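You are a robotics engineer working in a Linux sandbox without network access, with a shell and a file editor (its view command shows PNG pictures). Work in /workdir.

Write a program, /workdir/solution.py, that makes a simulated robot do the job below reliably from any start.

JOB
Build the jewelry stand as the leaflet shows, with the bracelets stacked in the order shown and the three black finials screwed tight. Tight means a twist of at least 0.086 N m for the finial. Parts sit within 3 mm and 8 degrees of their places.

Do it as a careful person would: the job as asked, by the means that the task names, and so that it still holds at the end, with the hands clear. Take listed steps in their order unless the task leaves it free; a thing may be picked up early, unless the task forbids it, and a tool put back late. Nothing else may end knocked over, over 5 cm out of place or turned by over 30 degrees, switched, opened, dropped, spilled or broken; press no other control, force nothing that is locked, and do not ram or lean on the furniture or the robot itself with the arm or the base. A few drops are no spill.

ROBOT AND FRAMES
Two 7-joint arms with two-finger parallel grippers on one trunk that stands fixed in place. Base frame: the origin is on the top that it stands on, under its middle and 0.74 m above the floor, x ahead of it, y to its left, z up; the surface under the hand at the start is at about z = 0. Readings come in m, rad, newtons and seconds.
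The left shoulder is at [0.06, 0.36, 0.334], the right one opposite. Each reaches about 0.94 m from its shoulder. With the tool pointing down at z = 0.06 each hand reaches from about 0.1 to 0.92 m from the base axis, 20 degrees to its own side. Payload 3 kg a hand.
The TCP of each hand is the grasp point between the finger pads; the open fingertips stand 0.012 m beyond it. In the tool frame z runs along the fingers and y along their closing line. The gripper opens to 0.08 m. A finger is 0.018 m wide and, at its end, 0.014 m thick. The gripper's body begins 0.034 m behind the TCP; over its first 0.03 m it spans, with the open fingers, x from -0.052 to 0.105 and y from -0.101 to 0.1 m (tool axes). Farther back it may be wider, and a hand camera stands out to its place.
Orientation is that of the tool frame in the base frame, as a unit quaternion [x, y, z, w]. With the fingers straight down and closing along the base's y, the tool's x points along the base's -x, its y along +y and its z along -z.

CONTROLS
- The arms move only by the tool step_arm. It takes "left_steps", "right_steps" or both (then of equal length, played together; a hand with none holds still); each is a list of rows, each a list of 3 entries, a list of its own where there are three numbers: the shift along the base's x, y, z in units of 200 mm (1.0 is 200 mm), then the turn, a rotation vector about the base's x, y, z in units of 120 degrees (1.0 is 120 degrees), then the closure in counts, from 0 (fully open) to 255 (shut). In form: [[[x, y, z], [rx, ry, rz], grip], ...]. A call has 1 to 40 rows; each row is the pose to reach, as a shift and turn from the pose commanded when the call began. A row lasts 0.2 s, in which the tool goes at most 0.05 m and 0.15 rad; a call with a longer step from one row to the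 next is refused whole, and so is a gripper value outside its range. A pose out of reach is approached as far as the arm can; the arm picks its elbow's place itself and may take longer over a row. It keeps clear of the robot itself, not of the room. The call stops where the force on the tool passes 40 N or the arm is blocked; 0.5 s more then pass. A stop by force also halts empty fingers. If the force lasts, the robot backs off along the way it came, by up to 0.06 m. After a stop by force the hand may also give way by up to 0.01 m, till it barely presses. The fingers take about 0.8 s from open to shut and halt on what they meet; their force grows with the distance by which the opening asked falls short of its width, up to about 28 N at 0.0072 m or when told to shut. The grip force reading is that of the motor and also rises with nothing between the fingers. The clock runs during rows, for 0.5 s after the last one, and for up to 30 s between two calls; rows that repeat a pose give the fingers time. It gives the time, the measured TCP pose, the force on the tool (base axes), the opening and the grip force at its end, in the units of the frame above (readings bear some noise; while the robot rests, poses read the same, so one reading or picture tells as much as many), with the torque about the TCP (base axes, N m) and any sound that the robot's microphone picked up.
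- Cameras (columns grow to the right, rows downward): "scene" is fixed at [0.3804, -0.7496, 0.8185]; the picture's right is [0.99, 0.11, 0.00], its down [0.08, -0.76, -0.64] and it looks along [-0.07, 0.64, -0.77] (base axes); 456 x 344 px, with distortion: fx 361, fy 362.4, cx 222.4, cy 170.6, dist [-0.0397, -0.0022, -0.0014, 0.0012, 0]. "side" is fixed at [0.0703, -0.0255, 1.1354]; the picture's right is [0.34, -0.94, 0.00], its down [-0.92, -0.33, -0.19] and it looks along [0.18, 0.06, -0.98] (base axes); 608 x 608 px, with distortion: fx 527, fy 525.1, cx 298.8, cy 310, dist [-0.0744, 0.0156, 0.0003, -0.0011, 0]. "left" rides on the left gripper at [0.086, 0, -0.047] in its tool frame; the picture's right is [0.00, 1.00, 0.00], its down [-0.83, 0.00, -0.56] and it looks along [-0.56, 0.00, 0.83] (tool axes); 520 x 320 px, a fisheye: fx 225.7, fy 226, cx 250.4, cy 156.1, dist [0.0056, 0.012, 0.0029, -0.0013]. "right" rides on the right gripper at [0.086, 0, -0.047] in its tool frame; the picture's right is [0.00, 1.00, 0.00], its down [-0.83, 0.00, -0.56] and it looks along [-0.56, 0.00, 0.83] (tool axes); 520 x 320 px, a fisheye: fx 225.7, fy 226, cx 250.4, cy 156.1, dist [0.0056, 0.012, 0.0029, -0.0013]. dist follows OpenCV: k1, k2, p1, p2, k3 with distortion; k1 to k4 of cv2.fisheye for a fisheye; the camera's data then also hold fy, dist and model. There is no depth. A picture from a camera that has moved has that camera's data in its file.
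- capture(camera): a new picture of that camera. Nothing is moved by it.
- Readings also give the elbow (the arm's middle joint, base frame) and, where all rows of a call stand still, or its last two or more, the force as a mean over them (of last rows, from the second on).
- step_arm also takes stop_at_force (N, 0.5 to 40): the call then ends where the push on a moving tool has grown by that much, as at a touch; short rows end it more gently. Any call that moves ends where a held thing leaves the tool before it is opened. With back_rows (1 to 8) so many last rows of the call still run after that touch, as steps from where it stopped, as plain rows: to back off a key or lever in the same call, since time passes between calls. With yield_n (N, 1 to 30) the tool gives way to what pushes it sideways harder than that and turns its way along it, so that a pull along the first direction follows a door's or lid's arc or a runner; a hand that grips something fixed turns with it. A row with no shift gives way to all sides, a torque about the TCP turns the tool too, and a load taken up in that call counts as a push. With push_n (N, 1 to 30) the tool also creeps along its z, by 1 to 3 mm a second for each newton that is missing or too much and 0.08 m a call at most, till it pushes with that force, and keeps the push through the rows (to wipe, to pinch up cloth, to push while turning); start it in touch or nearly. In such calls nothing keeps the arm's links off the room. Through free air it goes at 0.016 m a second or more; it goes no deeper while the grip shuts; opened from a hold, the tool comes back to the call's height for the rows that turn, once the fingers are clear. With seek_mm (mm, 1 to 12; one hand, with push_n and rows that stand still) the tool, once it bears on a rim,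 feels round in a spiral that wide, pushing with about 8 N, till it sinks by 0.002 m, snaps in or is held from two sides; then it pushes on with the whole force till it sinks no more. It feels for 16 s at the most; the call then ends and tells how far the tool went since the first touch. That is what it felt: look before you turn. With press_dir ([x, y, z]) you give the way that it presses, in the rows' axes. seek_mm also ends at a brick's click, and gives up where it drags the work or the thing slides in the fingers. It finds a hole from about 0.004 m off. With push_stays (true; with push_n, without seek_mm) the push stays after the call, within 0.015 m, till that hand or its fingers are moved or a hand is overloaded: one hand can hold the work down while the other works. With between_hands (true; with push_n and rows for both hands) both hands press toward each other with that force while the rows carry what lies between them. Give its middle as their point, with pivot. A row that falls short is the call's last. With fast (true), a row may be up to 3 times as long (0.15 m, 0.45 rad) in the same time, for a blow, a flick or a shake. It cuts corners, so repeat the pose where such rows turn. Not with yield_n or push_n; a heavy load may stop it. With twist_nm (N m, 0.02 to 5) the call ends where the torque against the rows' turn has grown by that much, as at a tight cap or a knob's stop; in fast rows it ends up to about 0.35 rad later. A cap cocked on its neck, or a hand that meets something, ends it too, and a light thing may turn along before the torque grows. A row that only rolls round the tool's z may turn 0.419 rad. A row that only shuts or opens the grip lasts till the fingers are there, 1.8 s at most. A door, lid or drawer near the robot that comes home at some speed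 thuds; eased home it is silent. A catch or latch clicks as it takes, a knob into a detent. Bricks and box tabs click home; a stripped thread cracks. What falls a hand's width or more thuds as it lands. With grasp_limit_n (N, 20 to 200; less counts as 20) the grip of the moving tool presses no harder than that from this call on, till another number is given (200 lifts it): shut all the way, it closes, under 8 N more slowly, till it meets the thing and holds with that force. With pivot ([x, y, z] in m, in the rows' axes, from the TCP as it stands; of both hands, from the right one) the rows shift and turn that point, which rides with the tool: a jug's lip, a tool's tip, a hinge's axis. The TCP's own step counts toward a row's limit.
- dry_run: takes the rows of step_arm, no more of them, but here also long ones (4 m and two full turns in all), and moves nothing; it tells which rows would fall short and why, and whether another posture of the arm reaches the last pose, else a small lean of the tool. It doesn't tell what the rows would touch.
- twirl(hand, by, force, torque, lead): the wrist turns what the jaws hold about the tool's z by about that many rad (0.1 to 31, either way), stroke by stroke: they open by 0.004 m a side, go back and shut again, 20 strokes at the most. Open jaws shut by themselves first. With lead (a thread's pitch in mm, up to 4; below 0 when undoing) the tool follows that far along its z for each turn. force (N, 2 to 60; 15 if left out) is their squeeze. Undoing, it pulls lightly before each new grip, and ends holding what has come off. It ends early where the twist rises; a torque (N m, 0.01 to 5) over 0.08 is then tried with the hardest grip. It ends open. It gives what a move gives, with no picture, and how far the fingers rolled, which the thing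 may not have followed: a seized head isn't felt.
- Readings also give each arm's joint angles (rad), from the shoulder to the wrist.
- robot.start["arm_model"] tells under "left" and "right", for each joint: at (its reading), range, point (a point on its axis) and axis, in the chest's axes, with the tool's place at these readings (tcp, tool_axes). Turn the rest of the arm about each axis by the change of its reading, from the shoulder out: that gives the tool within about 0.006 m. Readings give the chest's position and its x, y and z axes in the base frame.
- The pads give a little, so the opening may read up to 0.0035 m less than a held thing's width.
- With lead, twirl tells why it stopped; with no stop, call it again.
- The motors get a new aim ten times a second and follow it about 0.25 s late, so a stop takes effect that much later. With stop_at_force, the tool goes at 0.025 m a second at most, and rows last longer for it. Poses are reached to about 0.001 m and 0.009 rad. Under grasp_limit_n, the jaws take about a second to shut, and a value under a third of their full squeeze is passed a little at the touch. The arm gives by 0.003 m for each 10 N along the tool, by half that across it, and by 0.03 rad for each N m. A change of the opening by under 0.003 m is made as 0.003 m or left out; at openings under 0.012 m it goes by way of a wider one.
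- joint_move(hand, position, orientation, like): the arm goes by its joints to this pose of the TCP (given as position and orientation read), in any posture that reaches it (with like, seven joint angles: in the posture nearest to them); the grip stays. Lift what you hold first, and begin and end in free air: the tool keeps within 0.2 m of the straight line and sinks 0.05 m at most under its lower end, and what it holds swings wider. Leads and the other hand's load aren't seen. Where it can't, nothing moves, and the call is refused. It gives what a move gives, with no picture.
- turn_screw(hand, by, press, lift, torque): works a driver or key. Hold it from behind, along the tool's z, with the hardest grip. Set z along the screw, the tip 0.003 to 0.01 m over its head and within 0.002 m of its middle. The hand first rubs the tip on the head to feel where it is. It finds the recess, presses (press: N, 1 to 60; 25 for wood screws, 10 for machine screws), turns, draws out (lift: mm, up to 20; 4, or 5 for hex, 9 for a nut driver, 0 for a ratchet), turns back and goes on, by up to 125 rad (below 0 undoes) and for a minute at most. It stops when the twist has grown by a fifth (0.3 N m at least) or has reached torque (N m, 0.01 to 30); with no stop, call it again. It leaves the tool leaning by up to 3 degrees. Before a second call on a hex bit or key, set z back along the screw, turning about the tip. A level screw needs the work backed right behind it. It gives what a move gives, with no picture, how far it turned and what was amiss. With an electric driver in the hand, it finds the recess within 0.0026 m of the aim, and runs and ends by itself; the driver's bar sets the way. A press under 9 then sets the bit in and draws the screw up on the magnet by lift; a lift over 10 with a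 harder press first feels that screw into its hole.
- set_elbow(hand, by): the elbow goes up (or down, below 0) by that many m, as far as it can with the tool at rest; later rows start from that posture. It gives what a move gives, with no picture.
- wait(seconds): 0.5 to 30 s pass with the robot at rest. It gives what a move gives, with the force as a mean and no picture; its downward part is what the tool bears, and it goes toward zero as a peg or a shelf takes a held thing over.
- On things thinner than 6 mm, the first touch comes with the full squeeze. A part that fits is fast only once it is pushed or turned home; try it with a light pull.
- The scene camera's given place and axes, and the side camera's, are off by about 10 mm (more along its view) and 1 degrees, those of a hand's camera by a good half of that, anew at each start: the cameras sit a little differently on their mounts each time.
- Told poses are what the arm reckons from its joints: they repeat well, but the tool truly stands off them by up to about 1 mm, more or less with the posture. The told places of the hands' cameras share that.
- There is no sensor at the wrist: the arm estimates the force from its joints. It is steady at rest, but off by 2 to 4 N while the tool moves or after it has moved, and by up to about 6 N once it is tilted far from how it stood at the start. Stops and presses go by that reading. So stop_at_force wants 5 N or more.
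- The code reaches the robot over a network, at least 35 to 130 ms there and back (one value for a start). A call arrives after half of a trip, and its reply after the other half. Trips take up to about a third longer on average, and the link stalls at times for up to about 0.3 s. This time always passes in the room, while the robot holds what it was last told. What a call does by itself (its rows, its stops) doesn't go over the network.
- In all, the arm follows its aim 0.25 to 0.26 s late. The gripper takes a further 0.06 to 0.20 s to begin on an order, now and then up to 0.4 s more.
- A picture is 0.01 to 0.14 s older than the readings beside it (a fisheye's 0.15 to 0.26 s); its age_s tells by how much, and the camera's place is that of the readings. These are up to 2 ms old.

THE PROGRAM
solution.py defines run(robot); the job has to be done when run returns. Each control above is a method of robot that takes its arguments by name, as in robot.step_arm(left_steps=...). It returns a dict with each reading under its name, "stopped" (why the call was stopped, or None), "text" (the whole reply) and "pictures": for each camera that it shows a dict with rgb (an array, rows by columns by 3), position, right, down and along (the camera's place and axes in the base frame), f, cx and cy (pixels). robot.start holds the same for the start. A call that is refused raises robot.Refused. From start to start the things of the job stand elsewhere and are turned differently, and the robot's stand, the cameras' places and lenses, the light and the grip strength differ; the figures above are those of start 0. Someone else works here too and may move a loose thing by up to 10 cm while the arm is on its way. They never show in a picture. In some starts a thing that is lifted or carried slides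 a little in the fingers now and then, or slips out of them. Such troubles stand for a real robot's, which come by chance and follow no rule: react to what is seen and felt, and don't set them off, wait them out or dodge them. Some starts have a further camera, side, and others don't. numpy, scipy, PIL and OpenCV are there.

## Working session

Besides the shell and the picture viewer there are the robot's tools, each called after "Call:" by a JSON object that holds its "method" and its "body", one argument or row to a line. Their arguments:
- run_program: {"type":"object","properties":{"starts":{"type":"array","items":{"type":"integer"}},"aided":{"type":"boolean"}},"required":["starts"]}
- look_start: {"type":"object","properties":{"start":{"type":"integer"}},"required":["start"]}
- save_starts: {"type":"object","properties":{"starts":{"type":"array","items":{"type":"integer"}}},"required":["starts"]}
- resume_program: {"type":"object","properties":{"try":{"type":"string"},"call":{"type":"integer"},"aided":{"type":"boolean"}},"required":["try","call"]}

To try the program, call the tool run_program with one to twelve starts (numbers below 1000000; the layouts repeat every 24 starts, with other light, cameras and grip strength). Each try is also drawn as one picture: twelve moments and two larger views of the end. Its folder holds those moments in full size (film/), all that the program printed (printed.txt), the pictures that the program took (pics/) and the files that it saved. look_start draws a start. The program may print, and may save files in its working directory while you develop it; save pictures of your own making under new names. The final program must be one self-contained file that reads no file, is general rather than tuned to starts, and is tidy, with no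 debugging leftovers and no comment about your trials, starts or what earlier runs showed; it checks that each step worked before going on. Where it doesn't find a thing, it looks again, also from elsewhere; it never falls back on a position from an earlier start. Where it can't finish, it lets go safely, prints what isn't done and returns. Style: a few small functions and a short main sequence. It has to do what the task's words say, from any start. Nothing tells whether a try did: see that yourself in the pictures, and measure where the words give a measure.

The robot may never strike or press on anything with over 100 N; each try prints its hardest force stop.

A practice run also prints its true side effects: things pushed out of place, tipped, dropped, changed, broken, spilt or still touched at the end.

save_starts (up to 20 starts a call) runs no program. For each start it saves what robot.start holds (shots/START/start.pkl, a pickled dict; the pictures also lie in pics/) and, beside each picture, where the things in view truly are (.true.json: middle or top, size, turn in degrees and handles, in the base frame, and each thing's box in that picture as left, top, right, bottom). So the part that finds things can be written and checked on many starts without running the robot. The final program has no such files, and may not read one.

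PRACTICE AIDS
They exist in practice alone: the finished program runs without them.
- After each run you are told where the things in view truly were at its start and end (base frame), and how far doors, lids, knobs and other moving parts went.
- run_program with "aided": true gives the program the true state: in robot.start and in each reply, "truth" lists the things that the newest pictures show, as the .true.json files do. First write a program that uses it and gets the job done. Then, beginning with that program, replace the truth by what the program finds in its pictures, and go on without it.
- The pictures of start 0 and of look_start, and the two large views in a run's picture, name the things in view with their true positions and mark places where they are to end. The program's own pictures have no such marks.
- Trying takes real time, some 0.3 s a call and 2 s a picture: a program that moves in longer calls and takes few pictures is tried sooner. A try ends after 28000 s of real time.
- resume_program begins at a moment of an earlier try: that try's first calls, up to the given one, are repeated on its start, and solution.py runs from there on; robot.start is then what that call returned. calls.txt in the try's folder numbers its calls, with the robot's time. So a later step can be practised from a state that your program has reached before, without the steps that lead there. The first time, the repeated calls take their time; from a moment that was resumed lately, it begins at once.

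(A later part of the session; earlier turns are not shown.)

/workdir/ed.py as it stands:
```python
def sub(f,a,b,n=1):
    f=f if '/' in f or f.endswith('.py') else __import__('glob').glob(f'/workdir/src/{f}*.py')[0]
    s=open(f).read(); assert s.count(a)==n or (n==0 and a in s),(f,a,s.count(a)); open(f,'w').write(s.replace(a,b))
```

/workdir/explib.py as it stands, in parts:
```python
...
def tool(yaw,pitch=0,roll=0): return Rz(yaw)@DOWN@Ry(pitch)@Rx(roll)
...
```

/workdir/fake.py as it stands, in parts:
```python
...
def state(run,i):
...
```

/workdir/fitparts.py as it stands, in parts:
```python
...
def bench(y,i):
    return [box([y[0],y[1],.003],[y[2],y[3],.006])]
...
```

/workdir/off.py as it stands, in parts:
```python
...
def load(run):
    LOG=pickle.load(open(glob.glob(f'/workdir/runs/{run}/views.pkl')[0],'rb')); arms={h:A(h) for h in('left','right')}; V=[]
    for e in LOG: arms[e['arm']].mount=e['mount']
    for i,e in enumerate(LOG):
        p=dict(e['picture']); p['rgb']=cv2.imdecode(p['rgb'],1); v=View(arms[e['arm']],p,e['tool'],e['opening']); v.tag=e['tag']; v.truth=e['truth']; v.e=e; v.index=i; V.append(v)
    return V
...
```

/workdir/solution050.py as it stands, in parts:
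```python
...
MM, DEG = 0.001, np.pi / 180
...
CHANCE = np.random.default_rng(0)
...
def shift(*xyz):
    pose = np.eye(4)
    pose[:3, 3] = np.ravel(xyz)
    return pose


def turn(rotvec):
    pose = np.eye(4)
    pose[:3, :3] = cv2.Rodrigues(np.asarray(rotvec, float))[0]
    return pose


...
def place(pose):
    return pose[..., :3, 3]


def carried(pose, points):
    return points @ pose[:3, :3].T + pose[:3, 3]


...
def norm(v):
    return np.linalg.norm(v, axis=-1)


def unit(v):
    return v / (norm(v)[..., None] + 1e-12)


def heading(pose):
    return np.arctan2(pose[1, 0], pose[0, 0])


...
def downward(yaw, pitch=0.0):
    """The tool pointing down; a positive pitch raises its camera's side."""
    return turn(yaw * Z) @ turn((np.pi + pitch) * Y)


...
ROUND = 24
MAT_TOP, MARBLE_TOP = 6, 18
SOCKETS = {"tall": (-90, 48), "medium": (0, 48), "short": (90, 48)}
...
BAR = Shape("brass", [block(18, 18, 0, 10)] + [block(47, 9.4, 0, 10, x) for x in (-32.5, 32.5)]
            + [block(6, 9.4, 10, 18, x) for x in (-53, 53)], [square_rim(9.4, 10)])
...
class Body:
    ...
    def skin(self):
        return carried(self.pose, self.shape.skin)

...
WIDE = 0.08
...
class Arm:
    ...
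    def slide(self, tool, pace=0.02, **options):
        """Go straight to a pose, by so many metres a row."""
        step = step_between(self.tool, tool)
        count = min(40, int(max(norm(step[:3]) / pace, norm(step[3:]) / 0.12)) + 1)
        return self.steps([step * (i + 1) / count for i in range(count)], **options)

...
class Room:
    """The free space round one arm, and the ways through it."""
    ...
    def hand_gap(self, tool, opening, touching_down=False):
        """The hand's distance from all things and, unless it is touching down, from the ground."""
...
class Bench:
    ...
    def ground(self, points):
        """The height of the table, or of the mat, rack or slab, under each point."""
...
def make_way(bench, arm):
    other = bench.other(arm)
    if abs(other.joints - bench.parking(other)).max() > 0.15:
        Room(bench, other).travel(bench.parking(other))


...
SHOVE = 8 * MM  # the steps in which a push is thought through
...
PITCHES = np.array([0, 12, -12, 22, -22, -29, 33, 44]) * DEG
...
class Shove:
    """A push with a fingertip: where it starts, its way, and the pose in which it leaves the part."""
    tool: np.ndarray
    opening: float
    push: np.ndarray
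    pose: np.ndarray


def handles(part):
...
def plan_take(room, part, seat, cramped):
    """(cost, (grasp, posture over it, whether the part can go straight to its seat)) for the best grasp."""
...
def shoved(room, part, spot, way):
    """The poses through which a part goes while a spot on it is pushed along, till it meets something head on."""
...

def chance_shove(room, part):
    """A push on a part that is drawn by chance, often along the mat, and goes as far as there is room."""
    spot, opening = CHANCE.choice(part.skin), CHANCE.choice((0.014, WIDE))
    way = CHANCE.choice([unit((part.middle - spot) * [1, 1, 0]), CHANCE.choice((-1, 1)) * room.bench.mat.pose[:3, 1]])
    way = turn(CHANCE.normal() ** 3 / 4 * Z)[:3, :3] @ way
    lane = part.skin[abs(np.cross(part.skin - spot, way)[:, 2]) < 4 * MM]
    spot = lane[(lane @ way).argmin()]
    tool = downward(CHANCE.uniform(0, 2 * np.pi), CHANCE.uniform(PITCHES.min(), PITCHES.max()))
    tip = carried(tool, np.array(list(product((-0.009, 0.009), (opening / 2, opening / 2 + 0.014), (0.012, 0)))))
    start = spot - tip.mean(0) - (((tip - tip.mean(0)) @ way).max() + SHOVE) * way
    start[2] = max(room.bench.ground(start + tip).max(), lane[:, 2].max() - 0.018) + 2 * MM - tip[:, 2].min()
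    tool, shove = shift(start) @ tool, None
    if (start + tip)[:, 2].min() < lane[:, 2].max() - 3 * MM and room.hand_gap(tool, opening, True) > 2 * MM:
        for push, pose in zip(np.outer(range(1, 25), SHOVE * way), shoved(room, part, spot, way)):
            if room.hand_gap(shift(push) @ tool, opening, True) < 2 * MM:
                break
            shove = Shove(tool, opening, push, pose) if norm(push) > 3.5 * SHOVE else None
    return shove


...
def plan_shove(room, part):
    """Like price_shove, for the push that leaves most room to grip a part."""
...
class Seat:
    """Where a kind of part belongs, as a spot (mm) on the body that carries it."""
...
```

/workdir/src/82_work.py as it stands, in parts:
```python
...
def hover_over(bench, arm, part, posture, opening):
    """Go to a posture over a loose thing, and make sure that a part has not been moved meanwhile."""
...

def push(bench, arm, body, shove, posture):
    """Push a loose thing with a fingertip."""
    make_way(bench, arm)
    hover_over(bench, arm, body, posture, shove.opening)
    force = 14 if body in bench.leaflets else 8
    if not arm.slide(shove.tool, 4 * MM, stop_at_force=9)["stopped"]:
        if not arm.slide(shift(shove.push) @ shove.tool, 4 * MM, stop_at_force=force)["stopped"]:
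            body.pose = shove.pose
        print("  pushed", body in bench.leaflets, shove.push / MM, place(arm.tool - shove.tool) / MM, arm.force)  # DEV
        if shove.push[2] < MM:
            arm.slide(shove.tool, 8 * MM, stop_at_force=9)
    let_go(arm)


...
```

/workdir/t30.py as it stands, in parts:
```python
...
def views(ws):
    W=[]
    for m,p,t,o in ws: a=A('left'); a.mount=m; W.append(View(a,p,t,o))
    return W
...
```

View /workdir/v/a.png

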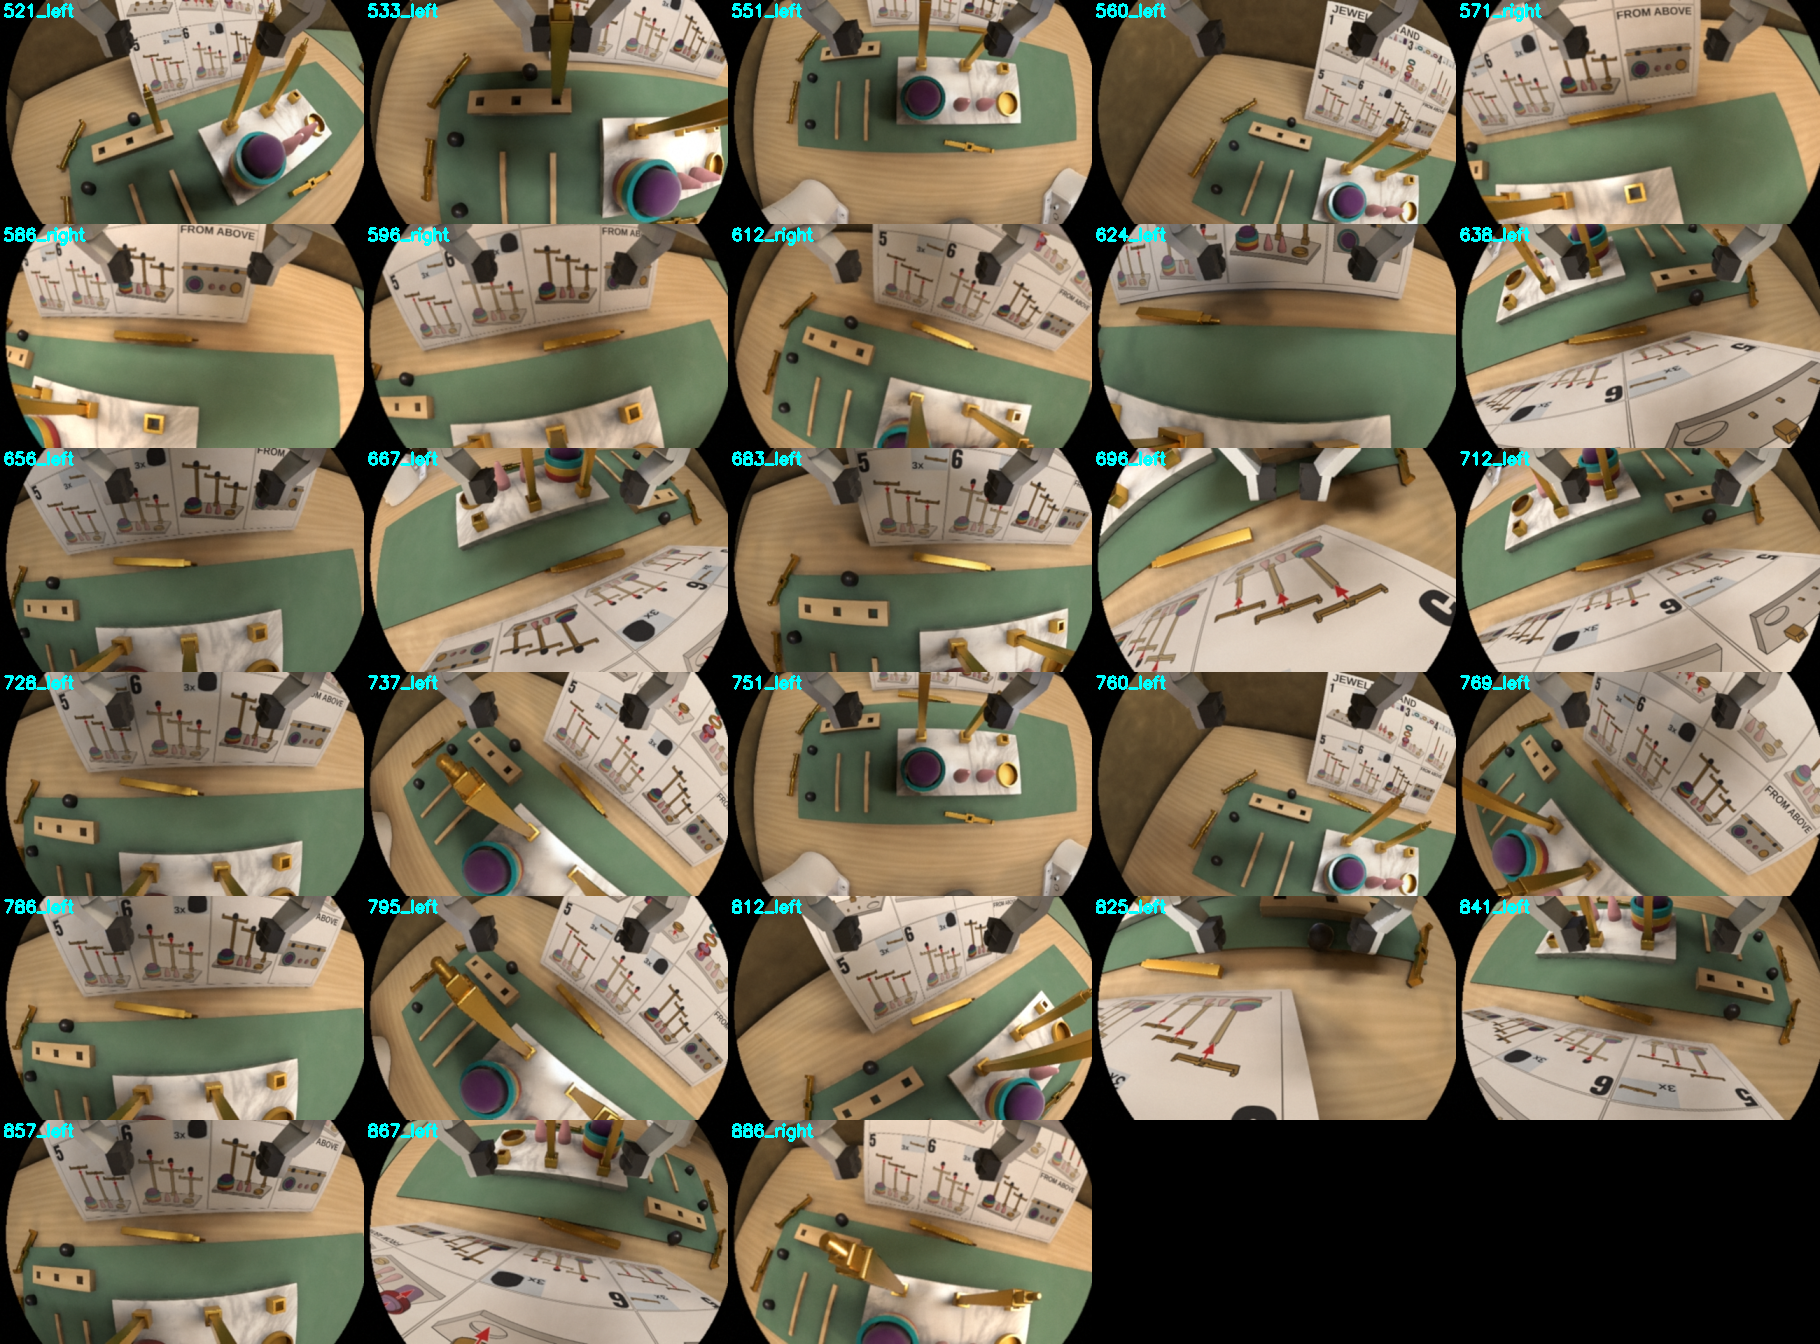

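```bash
cd /workdir && cat fake.py; echo ----; cat e13.py; echo ----; cat dev.py; echo ----; sed -n 1,94p src/50_room.py; ls e*.py t*.py | tr '\n' ' '
```

```text
# kinematic stand-in for the robot, for planning tests
from off import *
import json
class Fake:
    class Refused(Exception): pass
    def __init__(s,n):
        s.start=pickle.load(open(f'/workdir/shots/{n}/start.pkl','rb')); s.L={h:Linkage(s.start['arm_model'][h],s.start['chest position']) for h in('left','right')}
        s.q={h:np.array(s.start[h+'_joint angles']) for h in s.L}; s.w={h:.08 for h in s.L}; s.t=0; s.n=0; s.minw=0
    def rep(s):
        r={'stopped':None,'text':''}; s.n+=1
        for h in s.L:
            T=s.L[h].frames(s.q[h])[2][0]; r.update({h+'_position':place(T),h+'_orientation':Rotation.from_matrix(T[:3,:3]).as_quat(),h+'_joint angles':s.q[h],h+'_ft_force':[0,0,0],h+'_wrist_torque':[0,0,0],h+'_gripper_width':s.w[h]})
        return r
    def wait(s,seconds): s.t+=seconds; return s.rep()
    def capture(s,camera): return s.start
    def joint_move(s,hand,position,orientation,like): s.t+=1+1.28*abs(like-s.q[hand]).max(); s.q[hand]=np.array(like); return s.rep()
    def step_arm(s,**k):
        for h in s.L:
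            T=s.L[h].frames(s.q[h])[2][0]
            for a,b,g in k.get(h+'_steps',[]):
                s.q[h]=s.L[h].followed(s.q[h],nudged(T,np.r_[np.multiply(a,.2),np.multiply(b,120*DEG)]),1)[-1]; s.w[h]=max(s.minw,.08*(1-g/255)); s.t+=.2
                if s.L[h].slack(s.q[h])<0: print('!! joint limit',h)
        s.t+=.5; return s.rep()
def truth(n):
    T={}
    for f in glob.glob(f'/workdir/shots/{n}/pics/*.true.json'):
        for t in json.load(open(f))['things']: T[(t['name'],tuple(t['centre']))]=t
    return list(T.values())
def setup(n):
    r=Fake(n); b=Bench(r); cols=list(BRACELET_ORDER)
    for t in truth(n):
        nm=t['name']; R=turn(t['yaw']*DEG*Z); c=np.array(t['centre'])
        if nm=='marble base': b.base=Body(BASE,shift(c)@R@shift(-BASE.middle)); continue
        k=KINDS[cols.pop()+' bracelet' if nm=='resin bracelet' else nm.replace('brass ','') if 'post' in nm else nm.split()[-1]]
        if k.name=='tall post': b.mat=Body(MAT,shift(c[0]-.085,c[1]-.255,0))
        if t['tilt']>12: R=R@turn(t['tilt']*DEG*X)
        p=Part(k,shift(c)@R@shift(-k.shape.middle)); b.loose.append(p)
    b.leaflets=[Body(LEAFLET,b.mat.pose@shift(.163,[-50,22,51,-10,-5,40,50,20,-10,-50,41,128,30,0,0,-13,-70,0,10,0,-50,20,0,0][n]*MM,0))]
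    b.leaflet_spot=b.leaflets[0].middle
    for a in b.arms:
        a.slide(shift(-0.02, 0, 0.38 - a.tool[2, 3]) @ a.tool, 0.04); a.slide(shift(0.37, a.tool[1, 3], 0.36) @ downward(0, 34 * DEG), 0.04)
    return r,b
def state(run,i):
    e=pickle.load(open(f'/workdir/runs/{run}/views.pkl','rb'))[i]; r=Fake(int(run.split('start')[1])%24); r.start.update(e['model'])
    r.L={h:Linkage(r.start['arm_model'][h],r.start['chest position']) for h in r.L}
    for h,q in zip(('left','right'),e['joints']): r.q[h]=np.array(q)
    r.w[e['arm']]=e['opening']; b=Bench(r)
    for n,pose,f in e['bodies']:
        if n=='mat': b.mat=Body(MAT,pose)
        elif n=='leaflet': b.leaflets.append(Body(LEAFLET,pose))
        elif n=='base': b.base=Body(BASE,pose)
        else: (b.fitted if f else b.loose).append(Part(KINDS[n],pose))
    b.leaflet_spot=b.leaflets[0].middle
    for a,m,l in zip(b.arms,e['mounts'],e['load']):
        a.mount=m; a.read(r.rep()); a.hover=a.tool
        if l: a.load=b.loose[l[0]]; a.hold,a.gripped,_,a.hover=l[1:]; a.closure=255; r.minw=a.opening
    return r,b
----
# make upside-down bars and view them at several spots
def true_bar(near):
    T=TRUTH[0] or []; T=T if isinstance(T,list) else T['things']
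    t=min([t for t in T if 'bar' in t['name']],key=lambda t:norm(t['centre']-near)); print('TRUE',t['centre'],t['yaw'],t['tilt']); return t
def sample(bench,arm,bar):
    views=look_closely(bench,arm,bar); t=true_bar(bar.middle); print('SAMPLE',views[0].index,t['tilt']); settle(bench,Part(bar.kind,bar.pose),views)
    c=[Body(BAR,shift(t['centre'])@turn(t['yaw']*DEG*Z)@turn(s*t['tilt']*DEG*X)@shift(-BAR.middle)) for s in(1,-1)]
    bar.pose=max(c,key=lambda body:refine(body,views,[2,2,2,8,8,4],(),(4,3,2),bench.besides(bar))).pose
    return t
def pick(bench,arm,bar):
    room=Room(bench,arm,bar); bar.moves=0
    plan=cheapest(grasps(room,bar,False),lambda g:(lambda c,q:(c,(g,q,False)))(*approach(room,g.tool,g.hover,g.opening)))[1]
    if not plan: raise Trouble('no grasp')
    take(bench,arm,bar,*plan)
def flip_plans(bench,arm,bar):
    room=Room(bench,arm,bar); M=bench.mat.pose
    def releases(hold):
        out=[]
        for pitch in np.arange(-120,121,5)*DEG:
            T=downward(0,pitch); P=T@hold; low=carried(P,BAR.skin)[:,2].min()
            if carried(T,hand_corners(.04))[:,2].min()>low+6*MM: out.append((lean(P),pitch,low))
        return sorted(out)[::-1]
    def price(o):
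        g,pitch,low=o
        c,q=approach(room,g.tool,g.hover,g.opening)
        if q is None: return RULED_OUT
        for x,y in ((-.04,.24),(-.02,.24),(-.07,.24)):
          for yaw in (np.pi/2,-np.pi/2,1.2,-1.2,1.9,-1.9):
            T=downward(yaw,pitch); mid=carried(T@g.hold,BAR.middle); T=shift(*(carried(M,np.array([x,y,0]))-mid)[:2],.009-low)@T
            if room.hand_gap(T,.05)>.004 and room.hand_gap(shift(.04*Z)@T,.05)>.008:
                p=room.posture_for(shift(.04*Z)@T,T)[1]
                if p is not None and room.gap(p)>.004: return 0,(g,q,T,p)
        return RULED_OUT
    G=[g for c,g in grasps(room,bar,False) if abs(g.tool[:3,1]@bar.pose[:3,0])<.1]
    return cheapest([(-l,(g,pitch,low)) for g in G for l,pitch,low in releases(g.hold)[:8:2]],price)
def flip(bench,arm,bar):
    c,pl=flip_plans(bench,arm,bar)
    if not pl: raise Trouble('no flip')
    g,q,T,p=pl; take(bench,arm,bar,g,q,False); Room(bench,arm).travel(p); arm.slide(T,2*MM,stop_at_force=7); print('DROP lean %.0f'%(lean(bar.pose)/DEG))
    arm.load=None; arm.grip(.03); arm.slide(shift(-.05*arm.tool[:3,2]+.02*Z)@arm.tool); arm.hover=arm.tool; bar.pose=bench.upright(bar)
OVER=shift(0,0,.01)@turn(np.pi*X)
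@wrap
def run(robot):
    bench=Bench(robot); get_bearings(bench); arm=bench.arms[0]; k=KINDS['bar']; TAG[0]='bar'; M=bench.mat.pose; make_way(bench,arm); n=0
    bar=min([p for p in bench.loose if p.kind is k],key=lambda p:norm(p.middle-carried(M,np.array([-.05,.24,0]))))
    for i in range(8):
      try:
        look_at(bench,arm,bar.middle,.25,0,0); t=true_bar(bar.middle); bar.pose=shift(t['centre'])@turn(t['yaw']*DEG*Z)@shift(-BAR.middle)
        t=sample(bench,arm,bar)
        if 60<t['tilt']<140:
            fake=Part(k,bar.pose@OVER); plan=plan_tip(Room(bench,arm,bar),fake)
            if plan: print('TIP BACK'); push(bench,arm,bar,*plan); continue
            raise SystemError('side')
        if t['tilt']<60: flip(bench,arm,bar); continue
        if t['tilt']>140:
            n+=1
            if n==4: break
            bench.whim=1.5; sample(bench,arm,bar); bench.whim=0
        pick(bench,arm,bar); print('HELD',len(LOG)-1,t['tilt'])
        bench.whim=2; bar.moves=0; set_down(bench,arm,None); bench.whim=0
      except Trouble as e: print('TROUBLE',e); let_go(arm); bench.whim+=.5
    if n:
        print('RECOVERY'); bench.whim=0; TAG[0]='post'
        fill(bench,[Seat(KINDS['short post'],bench.base,(*SOCKETS['short'],MARBLE_TOP))]); TAG[0]='bar'
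        bench.upset.add(k); bar.pose=bench.upright(bar); bar.moves=0
        global choose
        _choose=choose
        def choose(bench,parts,*a):
            mine=[p for p in parts if p.kind is not k or all(norm(p.middle-o)>.02 for o in others)]
            return _choose(bench,mine,*a)
        others=[p.middle for p in bench.loose if p.kind is k and p is not bar]
        fill(bench,[Seat(k,bench.fitted[0],(0,0,POST_LENGTHS['short']-19))])
----
# ---- dev wrapper: saves views, logs calls
import pickle,time,traceback
np.set_printoptions(precision=2,suppress=True,linewidth=170)
LOG=[]; TAG=['']; TRUTH=[None]
def _look(self):
    self.call("wait", seconds=0.5); r=self.robot.capture(camera=self.name); p=r["pictures"][self.name]
    TRUTH[0]=r.get('truth')
    q=dict(p); q['rgb']=cv2.imencode('.png',np.uint8(p['rgb']))[1]
    LOG.append(dict(arm=self.name,picture=q,tool=self.tool,opening=self.opening,mount=self.mount,tag=TAG[0],truth=r.get('truth'),hold=self.hold,mounts=[a.mount for a in B[0].arms],model=MODEL[0],load=[(B[0].loose.index(a.load),a.hold,a.gripped,0,a.hover) if a.load in B[0].loose else None for a in B[0].arms],joints=[a.joints for a in B[0].arms],bodies=[(getattr(getattr(b,'kind',0),'name','base' if b.shape is BASE else 'mat' if b.shape is MAT else 'leaflet'),b.pose,b in B[0].fitted) for b in [B[0].mat,B[0].base]+B[0].leaflets+B[0].loose+B[0].fitted if b]))
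    v=View(self,p,self.tool,self.opening); v.index=len(LOG)-1
    return v
Arm.look=_look; B=[]
_init=Bench.__init__
MODEL=[0]
def _i(self,robot): MODEL[0]={k:robot.start[k] for k in('arm_model','chest position')}; _init(self,robot); B.append(self)
Bench.__init__=_i
_call=Arm.call
def _c(self,control,**k):
    r=_call(self,control,**k); t=said(r)
    if any(w in t for w in('thud','crack','sound','heard','out of reach','left the','passed its limit','blocked','slip')): print('  ##',self.name,control,'t%.0f v%d'%(r['time_s'],len(LOG)),t)
    return r
Arm.call=_c
def wrap(main):
    def run(robot):
        t=time.time()
        try: main(robot)
        except Exception: print(traceback.format_exc())
        pickle.dump(LOG,open('views.pkl','wb')); print('real %.0f s cpu %.0f s views %d'%(time.time()-t,time.process_time(),len(LOG))); print(' '*3000)
    return run
def restore(robot):
    """rebuild the bench from STATE (see rs.py)"""
    import base64
    e=pickle.loads(base64.b64decode(STATE)); st=dict(robot.wait(seconds=0.5)); st.update(e['model'])
    st['pictures']={h:dict(right=X,down=Y,along=Z,position=X) for h in('left','right')}
    class R: pass
    r=R(); r.start=st; b=Bench(r)
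    for a,m in zip(b.arms,e['mounts']): a.robot=robot; a.mount=m; a.closure=int(255*(1-min(1,a.opening/WIDE)))
    for n,pose,f in e['bodies']:
        if n=='mat': b.mat=Body(MAT,pose)
        elif n=='leaflet': b.leaflets.append(Body(LEAFLET,pose))
        elif n=='base': b.base=Body(BASE,pose)
        else: (b.fitted if f else b.loose).append(Part(KINDS[n],pose))
    b.leaflet_spot=b.leaflets[0].middle
    for a,l in zip(b.arms,e['load']):
        if l: a.load=b.loose[l[0]]; a.hold,a.gripped,a.pinch,a.hover=l[1:]; a.closure=255
    return b
def said(r): return ' | '.join(l for l in r['text'].split('\n') if not l.startswith(('left_','right_','time_s','chest')))[:400]
def tr(f=lambda t:True):
    T=TRUTH[0] or []; T=T if isinstance(T,list) else T['things']
    return ' '.join('%s(%d,%d,%d y%d t%d)'%(t['name'].split()[-1],*np.round(np.array(t['centre'])*1000),t['yaw'],t['tilt']) for t in T if f(t))
----
# ------------------------------------------------------------------ keeping clear

FAR, RULED_OUT = 0.03, (np.inf, None)
GUARDS = 0.021, 0.036  # how far the robot keeps a hand from the near and from the far side of its body


def cheapest(options, price, near_enough=0.05):
    """Of (cost, option) pairs, the one that costs least once price has added to it or ruled it out."""
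    best = np.inf, None
    for cost, option in sorted(options, key=lambda pair: pair[0]):
        if cost > best[0] - near_enough:
            break
        extra, result = price(option)
        if cost + extra < best[0]:
            best = cost + extra, result
    return best


class Room:
    """The free space round one arm, and the ways through it."""

    def __init__(self, bench, arm, without=None, parked=False):
        self.bench, self.arm, self.refused = bench, arm, []
        standing = bench.besides(without, *(hand.load for hand in bench.arms))
        self.tree = cKDTree(np.concatenate([body.skin for body in standing]))
        self.points = self.tree.data.T.copy()
        self.guards = np.zeros(self.tree.n)
        self.guards[:len(FEET.skin)] = np.where(abs(FEET.skin - arm.linkage.shoulder)[:, 1] < 0.5, *GUARDS)
        other = bench.other(arm)
        (self.middles,), self.radii = other.balls(bench.parking(other) if parked else other.joints, BALLS)

    def hand_gap(self, tool, opening, touching_down=False):
        """The hand's distance from all things and, unless it is touching down, from the ground."""
        boxes, corners = hand_boxes(opening), carried(tool, hand_corners(opening))
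        height = (corners[:, 2] - self.bench.ground(corners)).min()
        if height < MM:
            return -FAR
        near = np.all([(row > low - FAR) & (row < high + FAR)
                       for row, low, high in zip(self.points, corners.min(0), corners.max(0))], axis=0)
        points = np.float32(tool[:3, :3].T @ (np.c_[self.points[:, near], self.middles.T] - tool[:3, 3:]))
        outside = (np.maximum(low - points, points - high) for low, high in np.float32(boxes[..., None]))
        apart = np.min([np.sqrt((by.clip(0) ** 2).sum(0)) + by.max(0).clip(max=0) for by in outside], axis=0)
        gap = (apart - np.r_[self.guards[near], self.radii]).min()
        return min(gap, FAR, FAR if touching_down else height)

    def body_gap(self, body):
        return min(FAR, self.tree.query(body.skin, distance_upper_bound=FAR)[0].min())

    def link_gaps(self, postures):
        middles, radii = self.arm.balls(postures, BALLS)
        links, hand = slice(4, len(LINK_BALLS)), slice(len(LINK_BALLS), None)
        to_things = self.tree.query(middles[:, links], distance_upper_bound=0.1 + FAR)[0]
        to_things = np.minimum(to_things, middles[:, links, 2]) - radii[links]
        to_other = norm(middles[:, :, None] - self.middles) - self.radii - radii[:, None]
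        to_itself = norm(middles[:, hand, None] - middles[:, None, :4]) - radii[:4] - radii[hand, None] + 0.02
        return np.min([to_things.min(1), to_other.min((1, 2)), to_itself.min((1, 2))], axis=0).clip(max=FAR)

    def gap(self, posture):
        """The least distance of the arm and its load from anything."""
        arm, tool = self.arm, self.arm.linkage.frames(posture)[2][0]
        gap = min(self.hand_gap(tool, arm.opening), self.link_gaps(posture)[0])
        if arm.load:
            load = Body(arm.load.shape, tool @ arm.hold)
            gap = min(gap, self.body_gap(load), load.skin[:, 2].min() - MAT_TOP * MM)
        return gap

    def posture_for(self, tool, onward=None):
        """(strain, posture) for a pose from which the tool can go straight on to another."""
        linkage = self.arm.linkage
        postures = linkage.postures(tool)
        postures = postures[(linkage.slack(postures) > 0.04) & (twist(postures) < 1.2)]
        if len(postures):
            gaps = self.link_gaps(postures)
            strain = (postures[:, [2, 4]] ** 2).sum(1) + ramp(linkage.slack(postures), 0.3, 0) ** 2 + 1 - gaps / FAR
            for i in [i for i in np.argsort(strain) if gaps[i] > 10 * MM][:6:2]:
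                passed = postures[[i]] if onward is None else linkage.followed(postures[i], onward, 3)
                if linkage.slack(passed).min() > 0.03 and self.link_gaps(passed).min() > 5 * MM:
                    return strain[i], postures[i]
        return RULED_OUT

    def passable(self, start, end, margin):
        """Whether the joints can turn evenly from one posture to another."""
        coarse = self.arm.linkage.frames(np.linspace(start, end, 9))[2]
        ends = place(coarse[[0, -1]])
        if (any(norm(np.r_[start, end] - leg) < 0.05 for leg in self.refused)
                or place(coarse)[:, 2].min() < ends[:, 2].min() - 0.03
                or norm(place(coarse) - np.linspace(*ends, 9)).max() > 0.16):
            return False
        length = norm(np.diff(place(coarse), axis=0)).sum() + 0.12 * abs(np.diff(coarse[:, :3, :3], axis=0)).max(
            (1, 2)).sum()
        share, at_first = 0, min(margin, self.gap(start) - MM)
        while share < 1:
            gap = self.gap(start + share * (end - start))
            if gap < min(15 * MM, at_first + 0.1 * length * share, margin + 0.1 * length * (1 - share)):
e1.py e10.py e11.py e12.py e13.py e2.py e3.py e4.py e5.py e6.py e7.py e8.py e9.py ed.py ed1.py ends.py explib.py t.py t1.py t10.py t11.py t12.py t13.py t14.py t15.py t16.py t17.py t18.py t19.py t2.py t20.py t21.py t22.py t23.py t24.py t25.py t26.py t27.py t28.py t29.py t3.py t30.py t31.py t32.py t33.py t34.py t35.py t36.py t37.py t4.py t5.py t6.py t7.py t8.py t9.py tab.py tab2.py tk.py 
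```

```bash
cd /workdir && sed -n 96,150p src/10_shapes.py; sed -n 535,700p runs/050_start127/calls.txt | awk '{printf "%s:%.1f%s ", $1,$2-p,substr($4,1,1); p=$2}'
```

```text
POST_LENGTHS = {"tall": 210, "medium": 170, "short": 130}
COLUMN_PEG, CONE_PEGS, RECESS = (-88, -26), [(-12, -32), (36, -32)], (98, -28)
BRACELET_ORDER = ["red", "yellow", "teal"]
HOLDER_SLOTS = [(85, 200), (85, 255), (85, 310)]

SLAB = Shape("marble", [block(276, 140, 0, MARBLE_TOP)], step=4)
FITTINGS = ([block(21, 21, MARBLE_TOP, 40, *at) for at in SOCKETS.values()]
            + [lathed([(6, MARBLE_TOP), (6, 34.5)], *COLUMN_PEG)]
            + [lathed([(4, MARBLE_TOP), (4, 28)], *at) for at in CONE_PEGS])
BASE = Shape("marble", [block(276, 140, 0, MARBLE_TOP)] + FITTINGS, step=2.5,
             rims=[square_rim(13, 40, *at) for at in SOCKETS.values()] + [round_rim(28.3, MARBLE_TOP, *RECESS)])
COLUMN = Shape("purple", [lathed([(27, 0), (27, 58), (24.7, 66), (20.3, 70), (15, 72)])], step=3)
CONE = Shape("pink", [lathed([(14, 0), (14, 14), (4.1, 56), (2, 58)])])
CUP = Shape("brass", [lathed([(25.8, 0), (27, 1.2), (27, 18)])], [round_rim(23.4, 18)], step=2.5)
BRACELETS = {colour: bracelet_shape(colour) for colour in BRACELET_ORDER}
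POSTS = {size: post_shape(length) for size, length in POST_LENGTHS.items()}
BAR = Shape("brass", [block(18, 18, 0, 10)] + [block(47, 9.4, 0, 10, x) for x in (-32.5, 32.5)]
            + [block(6, 9.4, 10, 18, x) for x in (-53, 53)], [square_rim(9.4, 10)])
FINIAL = Shape("black", [lathed([(11.9, 0), (11.9, 13.5), (10, 18.5), (6.8, 21.5), (3.5, 23)])])

# The work place, drawn from the middle of the mat: post holder, two rails and the walls.
MAT = Shape("mat", [block(280, 800, 0, MAT_TOP)], step=4)
RACKS = Shape("wood", [block(33, 148, MAT_TOP, 24, 85, 255)]
              + [block(130, 8, MAT_TOP, 14, -50, y) for y in (205, 275)], step=2)
WALLS = Shape("wall", [block(1000, 10, 0, 900, -100, 650), block(10, 1300, 0, 900, 370)], step=12)
SHEET = [(x, y, z) for x, z in ((0, 5), (3, 3), (145, 265), (148, 263)) for y in (-210, 210)]
LEAFLET = Shape("marble", [SHEET, block(4, 410, 0, 255, 146)], [SHEET], step=4, fused=True)

# The robot's fixed parts: the feet of its arms and the camera mast between them.
FEET = Shape("robot", [lathed([(74, 0), (74, 30), (58, 140), (58, 260)], 60, y)
                       + block(170, 170, 0, 30, -10, y) for y in (-360, 360)]
             + [lathed([(50, 0), (50, 60)], 30), block(130, 50, 60, 130, 20),
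                block(60, 60, 130, 131, 0) + block(60, 60, 900, 901, -250)], step=6)
FINGER = Shape("robot", [block(21, 17, -7, 13.5, 0, 7), block(21, 12, -8, -7, 0, 10) + block(24, 25, -36, -20, 0, 15)])
PALM = Shape("robot", [block(50, 210, -35, -33) + block(66, 210, -100, -60)], step=10)


@dataclass(eq=False)
class Body:
    shape: Shape
    pose: np.ndarray

    @property
    def middle(self):
        return carried(self.pose, self.shape.middle)

    @property
    def skin(self):
        return carried(self.pose, self.shape.skin)

    def hides(self, eye, points):
        back = inv(self.pose)
        return self.shape.hides(carried(back, eye), carried(back, points))


535:840.7s 536:1.1w 537:0.1c 538:1.1s 539:1.1w 540:0.1c 541:2.0j 542:1.1w 543:0.0c 544:1.9s 545:1.1w 546:0.1c 547:26.2s 548:1.8j 549:1.1w 550:0.0c 551:3.4s 552:7.8s 553:6.3s 554:2.0s 555:2.6j 556:1.7j 557:1.1w 558:0.0c 559:1.2s 560:1.1w 561:0.1c 562:2.4j 563:1.1w 564:0.0c 565:1.2s 566:1.1w 567:0.0c 568:33.1j 569:0.7s 570:3.1j 571:1.1w 572:0.0c 573:3.5s 574:2.3s 575:1.9s 576:2.0s 577:11.4j 578:1.0w 579:0.1c 580:1.2s 581:1.0w 582:0.1c 583:2.0j 584:5.1j 585:1.1w 586:0.0c 587:1.2s 588:1.1w 589:0.0c 590:30.8s 591:1.4j 592:1.9j 593:1.2j 594:1.0w 595:0.1c 596:3.4s 597:3.0s 598:2.6s 599:2.0s 600:29.5j 601:2.5j 602:1.0w 603:0.1c 604:1.2s 605:1.0w 606:0.1c 607:1.9j 608:5.1j 609:1.1w 610:0.0c 611:1.2s 612:1.1w 613:0.0c 614:30.8s 615:5.5j 616:1.2j 617:1.0w 618:0.1c 619:3.4s 620:3.6s 621:2.8s 622:2.0s 623:23.6j 624:1.0w 625:0.1c 626:1.2s 627:1.0w 628:0.1c 629:1.8j 630:5.1j 631:1.0w 632:0.1c 633:1.2s 634:1.0w 635:0.1c 636:31.4s 637:1.6j 638:1.4j 639:1.0w 640:0.1c 641:3.4s 642:2.4s 643:1.8s 644:2.0s 645:29.5j 646:2.4j 647:1.3s 648:1.1w 649:0.1c 650:1.1s 651:1.1w 652:0.1c 653:1.8j 654:5.1j 655:1.0w 656:0.1c 657:1.3s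 658:1.1w 659:0.1c 660:30.7s 661:5.5j 662:1.2j 663:1.1w 664:0.0c 665:3.5s 666:2.8s 667:2.1s 668:2.2s 669:20.0j 670:1.1w 671:0.0c 672:1.2s 673:1.1w 674:0.0c 675:2.1j 676:1.1w 677:0.0c 678:2.0s 679:1.0w 680:0.1c 681:31.5s 682:0.8s 683:2.3j 684:2.6j 685:1.1w 686:0.0c 687:2.4j 688:1.1w 689:0.0c 690:1.6j 691:2.4j 692:1.0w 693:0.1c 694:1.8j 695:1.1w 696:0.0c 697:1.9j 698:1.1w 699:0.0c 700:1.8j 
```

```bash
cd /workdir && cat > t38.py <<'E'
from fake import *
import builtins
UNITS=np.array([MM]*3+[DEG]*3)
LOGS=pickle.load(open('runs/047_start103/views.pkl','rb'))
I=next(i for i,e in enumerate(LOGS) if e['tag']=='short post'); del LOGS
def lane(y,x=.508,yaw=-98,ease=.03,name='short post'):
    r,b=state('047_start103',I)
    p=next(p for p in b.loose if p.kind.name==name)
    p.pose=shift(x,y,.006)@turn(yaw*DEG*Z)@turn(np.pi/2*Y)@shift(-p.shape.middle)
    b.leaflets[0].pose=shift(ease,0,0)@b.leaflets[0].pose
    seat=Seat(p.kind,b.base,(*SOCKETS['short'],MARBLE_TOP))
    return r,b,p,seat
if __name__=='__main__':
    r,b,p,seat=lane(.045)
    print('leaflet',place(b.leaflets[0].pose)/MM,'mat',place(b.mat.pose)/MM,[q.kind.name for q in b.fitted][-3:])
    for unfit in (0,1):
      for y in (-.12,-.08,-.04,0,.045,.09,.13,.17):
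        r,b,p,seat=lane(y); t=time.time()
        if unfit: b.fitted=[q for q in b.fitted if q.kind.turns!=4]
        out=[]
        for a in b.arms:
            c,pl=plan_take(Room(b,a,p,parked=True),p,seat,True)
            out.append('%s %.1f'%(a.name,c)+(' pitch %.0f yaw %.0f'%(np.arcsin(pl[0].tool[2,0])/DEG,heading(pl[0].tool)/DEG) if pl else ''))
        print(unfit,y,out,'%.0fs'%(time.time()-t),flush=True)
E
timeout 560 python3 t38.py
```

```text
leaflet [543.4   0.5  -0.2] mat [356.2  -1.   -0. ] ['teal bracelet', 'tall post', 'medium post']
0 -0.12 ['left inf', 'right inf'] 16s
0 -0.08 ['left inf', 'right inf'] 18s
0 -0.04 ['left inf', 'right inf'] 17s
0 0 ['left inf', 'right inf'] 16s
0 0.045 ['left inf', 'right inf'] 22s
0 0.09 ['left inf', 'right inf'] 21s
0 0.13 ['left inf', 'right inf'] 21s
0 0.17 ['left inf', 'right inf'] 21s
1 -0.12 ['left inf', 'right 50.6 pitch -15 yaw -152'] 14s
1 -0.08 ['left inf', 'right inf'] 15s
1 -0.04 ['left inf', 'right inf'] 16s
1 0 ['left inf', 'right inf'] 15s
1 0.045 ['left inf', 'right inf'] 19s
1 0.09 ['left inf', 'right inf'] 23s
1 0.13 ['left inf', 'right inf'] 23s
1 0.17 ['left inf', 'right inf'] 24s
```

```bash
cd /workdir && python3 - <<'E'
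from ed import sub
sub('70','''    push: np.ndarray
    pose: np.ndarray
''','''    push: np.ndarray
    pose: np.ndarray
    drags: bool = False  # the fingertip bears on the part's top instead of its side
''')
sub('70','''def chance_shove(room, part):
    """A push on a part that is drawn by chance, often along the mat, and goes as far as there is room."""
    spot, opening = CHANCE.choice(part.skin), CHANCE.choice((0.014, WIDE))
    way = CHANCE.choice([unit((part.middle - spot) * [1, 1, 0]), CHANCE.choice((-1, 1)) * room.bench.mat.pose[:3, 1]])
    way = turn(CHANCE.normal() ** 3 / 4 * Z)[:3, :3] @ way
    lane = part.skin[abs(np.cross(part.skin - spot, way)[:, 2]) < 4 * MM]
    spot = lane[(lane @ way).argmin()]
    tool = downward(CHANCE.uniform(0, 2 * np.pi), CHANCE.uniform(PITCHES.min(), PITCHES.max()))
    tip = carried(tool, np.array(list(product((-0.009, 0.009), (opening / 2, opening / 2 + 0.014), (0.012, 0)))))
    start = spot - tip.mean(0) - (((tip - tip.mean(0)) @ way).max() + SHOVE) * way
    start[2] = max(room.bench.ground(start + tip).max(), lane[:, 2].max() - 0.018) + 2 * MM - tip[:, 2].min()
    tool, shove = shift(start) @ tool, None
    if (start + tip)[:, 2].min() < lane[:, 2].max() - 3 * MM and room.hand_gap(tool, opening, True) > 2 * MM:
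        for push, pose in zip(np.outer(range(1, 25), SHOVE * way), shoved(room, part, spot, way)):
            if room.hand_gap(shift(push) @ tool, opening, True) < 2 * MM:
                break
            shove = Shove(tool, opening, push, pose) if norm(push) > 3.5 * SHOVE else None
    return shove
''','''def touch_behind(bench, part, spot, way, tip):
    """Where a push near a spot meets a part, and where the tool starts if the corners of its tip get low enough."""
    lane = part.skin[abs(np.cross(part.skin - spot, way)[:, 2]) < 4 * MM]
    spot = lane[(lane @ way).argmin()]
    start = spot - tip.mean(0) - (((tip - tip.mean(0)) @ way).max() + SHOVE) * way
    start[2] = max(bench.ground(start + tip).max(), lane[:, 2].max() - 0.018) + 2 * MM - tip[:, 2].min()
    return spot, start if (start + tip)[:, 2].min() < lane[:, 2].max() - 3 * MM else None


def touch_on_top(part, spot, tip):
    """Like touch_behind, for dragging a long part that lies flat."""
    axis = part.pose[:3, 0 if part.shape is BAR else 2]
    spot = part.middle + ((spot - part.middle) @ axis).clip(0.022 - part.shape.radius, part.shape.radius - 0.022) * axis
    spot[2] = part.skin[norm((part.skin - spot)[:, :2]) < 0.012, 2].max()
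    return spot, spot + 3 * MM * Z - tip[tip[:, 2] < tip[:, 2].min() + MM].mean(0) if abs(axis[2]) < 0.1 else None


def chance_shove(room, part):
    """A push on a part that is drawn by chance, often along the mat, and goes as far as there is room."""
    spot, opening = CHANCE.choice(part.skin), CHANCE.choice((0.014, WIDE))
    way = CHANCE.choice([unit((part.middle - spot) * [1, 1, 0]), CHANCE.choice((-1, 1)) * room.bench.mat.pose[:3, 1]])
    way = turn(CHANCE.normal() ** 3 / 4 * Z)[:3, :3] @ way
    tool = downward(CHANCE.uniform(0, 2 * np.pi), CHANCE.uniform(PITCHES.min(), PITCHES.max()))
    tip = carried(tool, np.array(list(product((-0.009, 0.009), (opening / 2, opening / 2 + 0.014), (0.012, 0)))))
    drags, shove = part.kind.turns != ROUND and CHANCE.random() < 0.5, None
    spot, start = touch_on_top(part, spot, tip) if drags else touch_behind(room.bench, part, spot, way, tip)
    if start is not None and room.hand_gap(shift(start) @ tool, opening, True) > 2 * MM:
        for push, pose in zip(np.outer(range(1, 25), SHOVE * way), shoved(room, part, spot, way)):
            if room.hand_gap(shift(start + push) @ tool, opening, True) < 2 * MM:
                break
            shove = Shove(shift(start) @ tool, opening, push, pose, drags) if norm(push) > 3.5 * SHOVE else None
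    return shove
''')
sub('82','''def push(bench, arm, body, shove, posture):
    """Push a loose thing with a fingertip."""
    make_way(bench, arm)
    hover_over(bench, arm, body, posture, shove.opening)
    force = 14 if body in bench.leaflets else 8
    if not arm.slide(shove.tool, 4 * MM, stop_at_force=9)["stopped"]:
        if not''','''def drag(arm, part, shove):
    """Bear on a part with a fingertip and draw it along."""
    steps = np.outer(np.linspace(-0.2, 1, 40).clip(0), np.r_[shove.push, 0, 0, 0])
    if not arm.steps(steps, push_n=8, press_dir=[0, 0, -1])["stopped"]:
        part.pose = shove.pose
    print("  dragged", shove.push / MM, place(arm.tool - shove.tool) / MM, arm.force)  # DEV
    arm.slide(shift(8 * MM * Z) @ arm.tool, 4 * MM, stop_at_force=15)
    arm.slide(shift(2 * MM * Z) @ shove.tool, 8 * MM, stop_at_force=9)


def push(bench, arm, body, shove, posture):
    """Push a loose thing with a fingertip."""
    make_way(bench, arm)
    hover_over(bench, arm, body, posture, shove.opening)
    force = 14 if body in bench.leaflets else 8
    clear = not arm.slide(shove.tool, 4 * MM, stop_at_force=9)["stopped"]
    if shove.drags:
        drag(arm, body, shove)
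    elif clear:
        if not''')
E
grep -n "ROUND =" src/*.py; cat rs.py | head -20; cat > t39.py <<'E'
from t38 import *
for y in (.045,-.03,.1,-.12):
    r,b,p,seat=lane(y); t=time.time()
    for a in b.arms:
        c,pl=plan_shove(Room(b,a,parked=True),p)
        s=pl and pl[0]
        print(y,a.name,'%.2f'%c,s and (s.drags,s.push/MM,place(s.tool)/MM,'pitch %.0f yaw %.0f'%(np.arcsin(s.tool[2,0])/DEG,heading(s.tool)/DEG),s.opening,carried(s.pose,p.shape.middle)/MM),'%.0fs'%(time.time()-t),flush=True)
E
timeout 500 python3 t39.py
```

```text
src/10_shapes.py:93:ROUND = 24
# rs.py RUN VIEW : writes res.py (STATE at that view) and prints the call number to resume from
import sys,pickle,base64,re
run,i=sys.argv[1],int(sys.argv[2]); L=pickle.load(open(f'runs/{run}/views.pkl','rb')); e=L[i]
if 'model' not in e:
    s=pickle.load(open('shots/%s/start.pkl'%run.split('start')[1],'rb')); e['model']={k:s[k] for k in('arm_model','chest position')}
    e['mounts']=[[x['mount'] for x in L if x['arm']==h][-1] for h in('left','right')]; e['load']=[None,None]
open('res.py','w').write('STATE=%r\n'%base64.b64encode(pickle.dumps({k:e[k] for k in('model','mounts','load','bodies')})))
print([l for l in open(f'runs/{run}/calls.txt') if 'capture' in l][i-len(L)][:80])
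  shoves 51 cramp now 4.57
0.045 left 3.32 (True, array([  1.3, 168. ,   0. ]), array([513.6,  72.8,  28.6]), 'pitch -12 yaw 154', np.float64(0.014), array([514.3, 204.6,   6. ])) 19s
  shoves 54 cramp now 4.57
0.045 right 3.87 (True, array([  -0.6, -192. ,   -0. ]), array([503.5, -33.6,  28.4]), 'pitch 10 yaw -172', np.float64(0.08), array([ 503.5, -138.7,    6. ])) 37s
  shoves 100 cramp now 4.57
-0.03 left 2.64 (True, array([ -15.4, -191.4,   -0. ]), array([ 521.1, -115.7,   29.6]), 'pitch -24 yaw -160', np.float64(0.08), array([ 505.5, -214.4,    6. ])) 11s
  shoves 100 cramp now 4.57
-0.03 right 2.65 (True, array([ -13.1, -191.6,   -0. ]), array([ 476.2, -112.5,   27. ]), 'pitch -2 yaw 147', np.float64(0.08), array([ 505.4, -214.2,    6. ])) 24s
  shoves 68 cramp now 4.57
0.1 left 2.21 (True, array([  7.2, 191.9,   0. ]), array([518.7, 128.4,  28.5]), 'pitch -11 yaw 172', np.float64(0.014), array([519. , 283.5,   6. ])) 19s
  shoves 71 cramp now 4.57
0.1 right 3.64 (True, array([ 6.2, 87.8,  0. ]), array([496.4,  43. ,  29. ]), 'pitch 16 yaw 179', np.float64(0.014), array([518.7, 178.8,   6. ])) 40s
  shoves 100 cramp now 4.57
-0.12 left 1.99 (True, array([ -11.5, -191.7,   -0. ]), array([ 472.8, -119.5,   27. ]), 'pitch -2 yaw 124', np.float64(0.08), array([ 505. , -303.5,    6. ])) 8s
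  shoves 100 cramp now 4.57
-0.12 right 1.18 (True, array([  40.9, -187.6,   -0. ]), array([ 512.6, -172.5,   29.8]), 'pitch -27 yaw -142', np.float64(0.014), array([ 533. , -300.1,    6. ])) 15s
```

Call:
{"method": "save_starts", "body": {
  "starts": [127]
}}

```text
shots/127: start.pkl, pics/000_scene.true.json, pics/000_right.true.json, pics/000_left.true.json, pics/000_side.true.json
```

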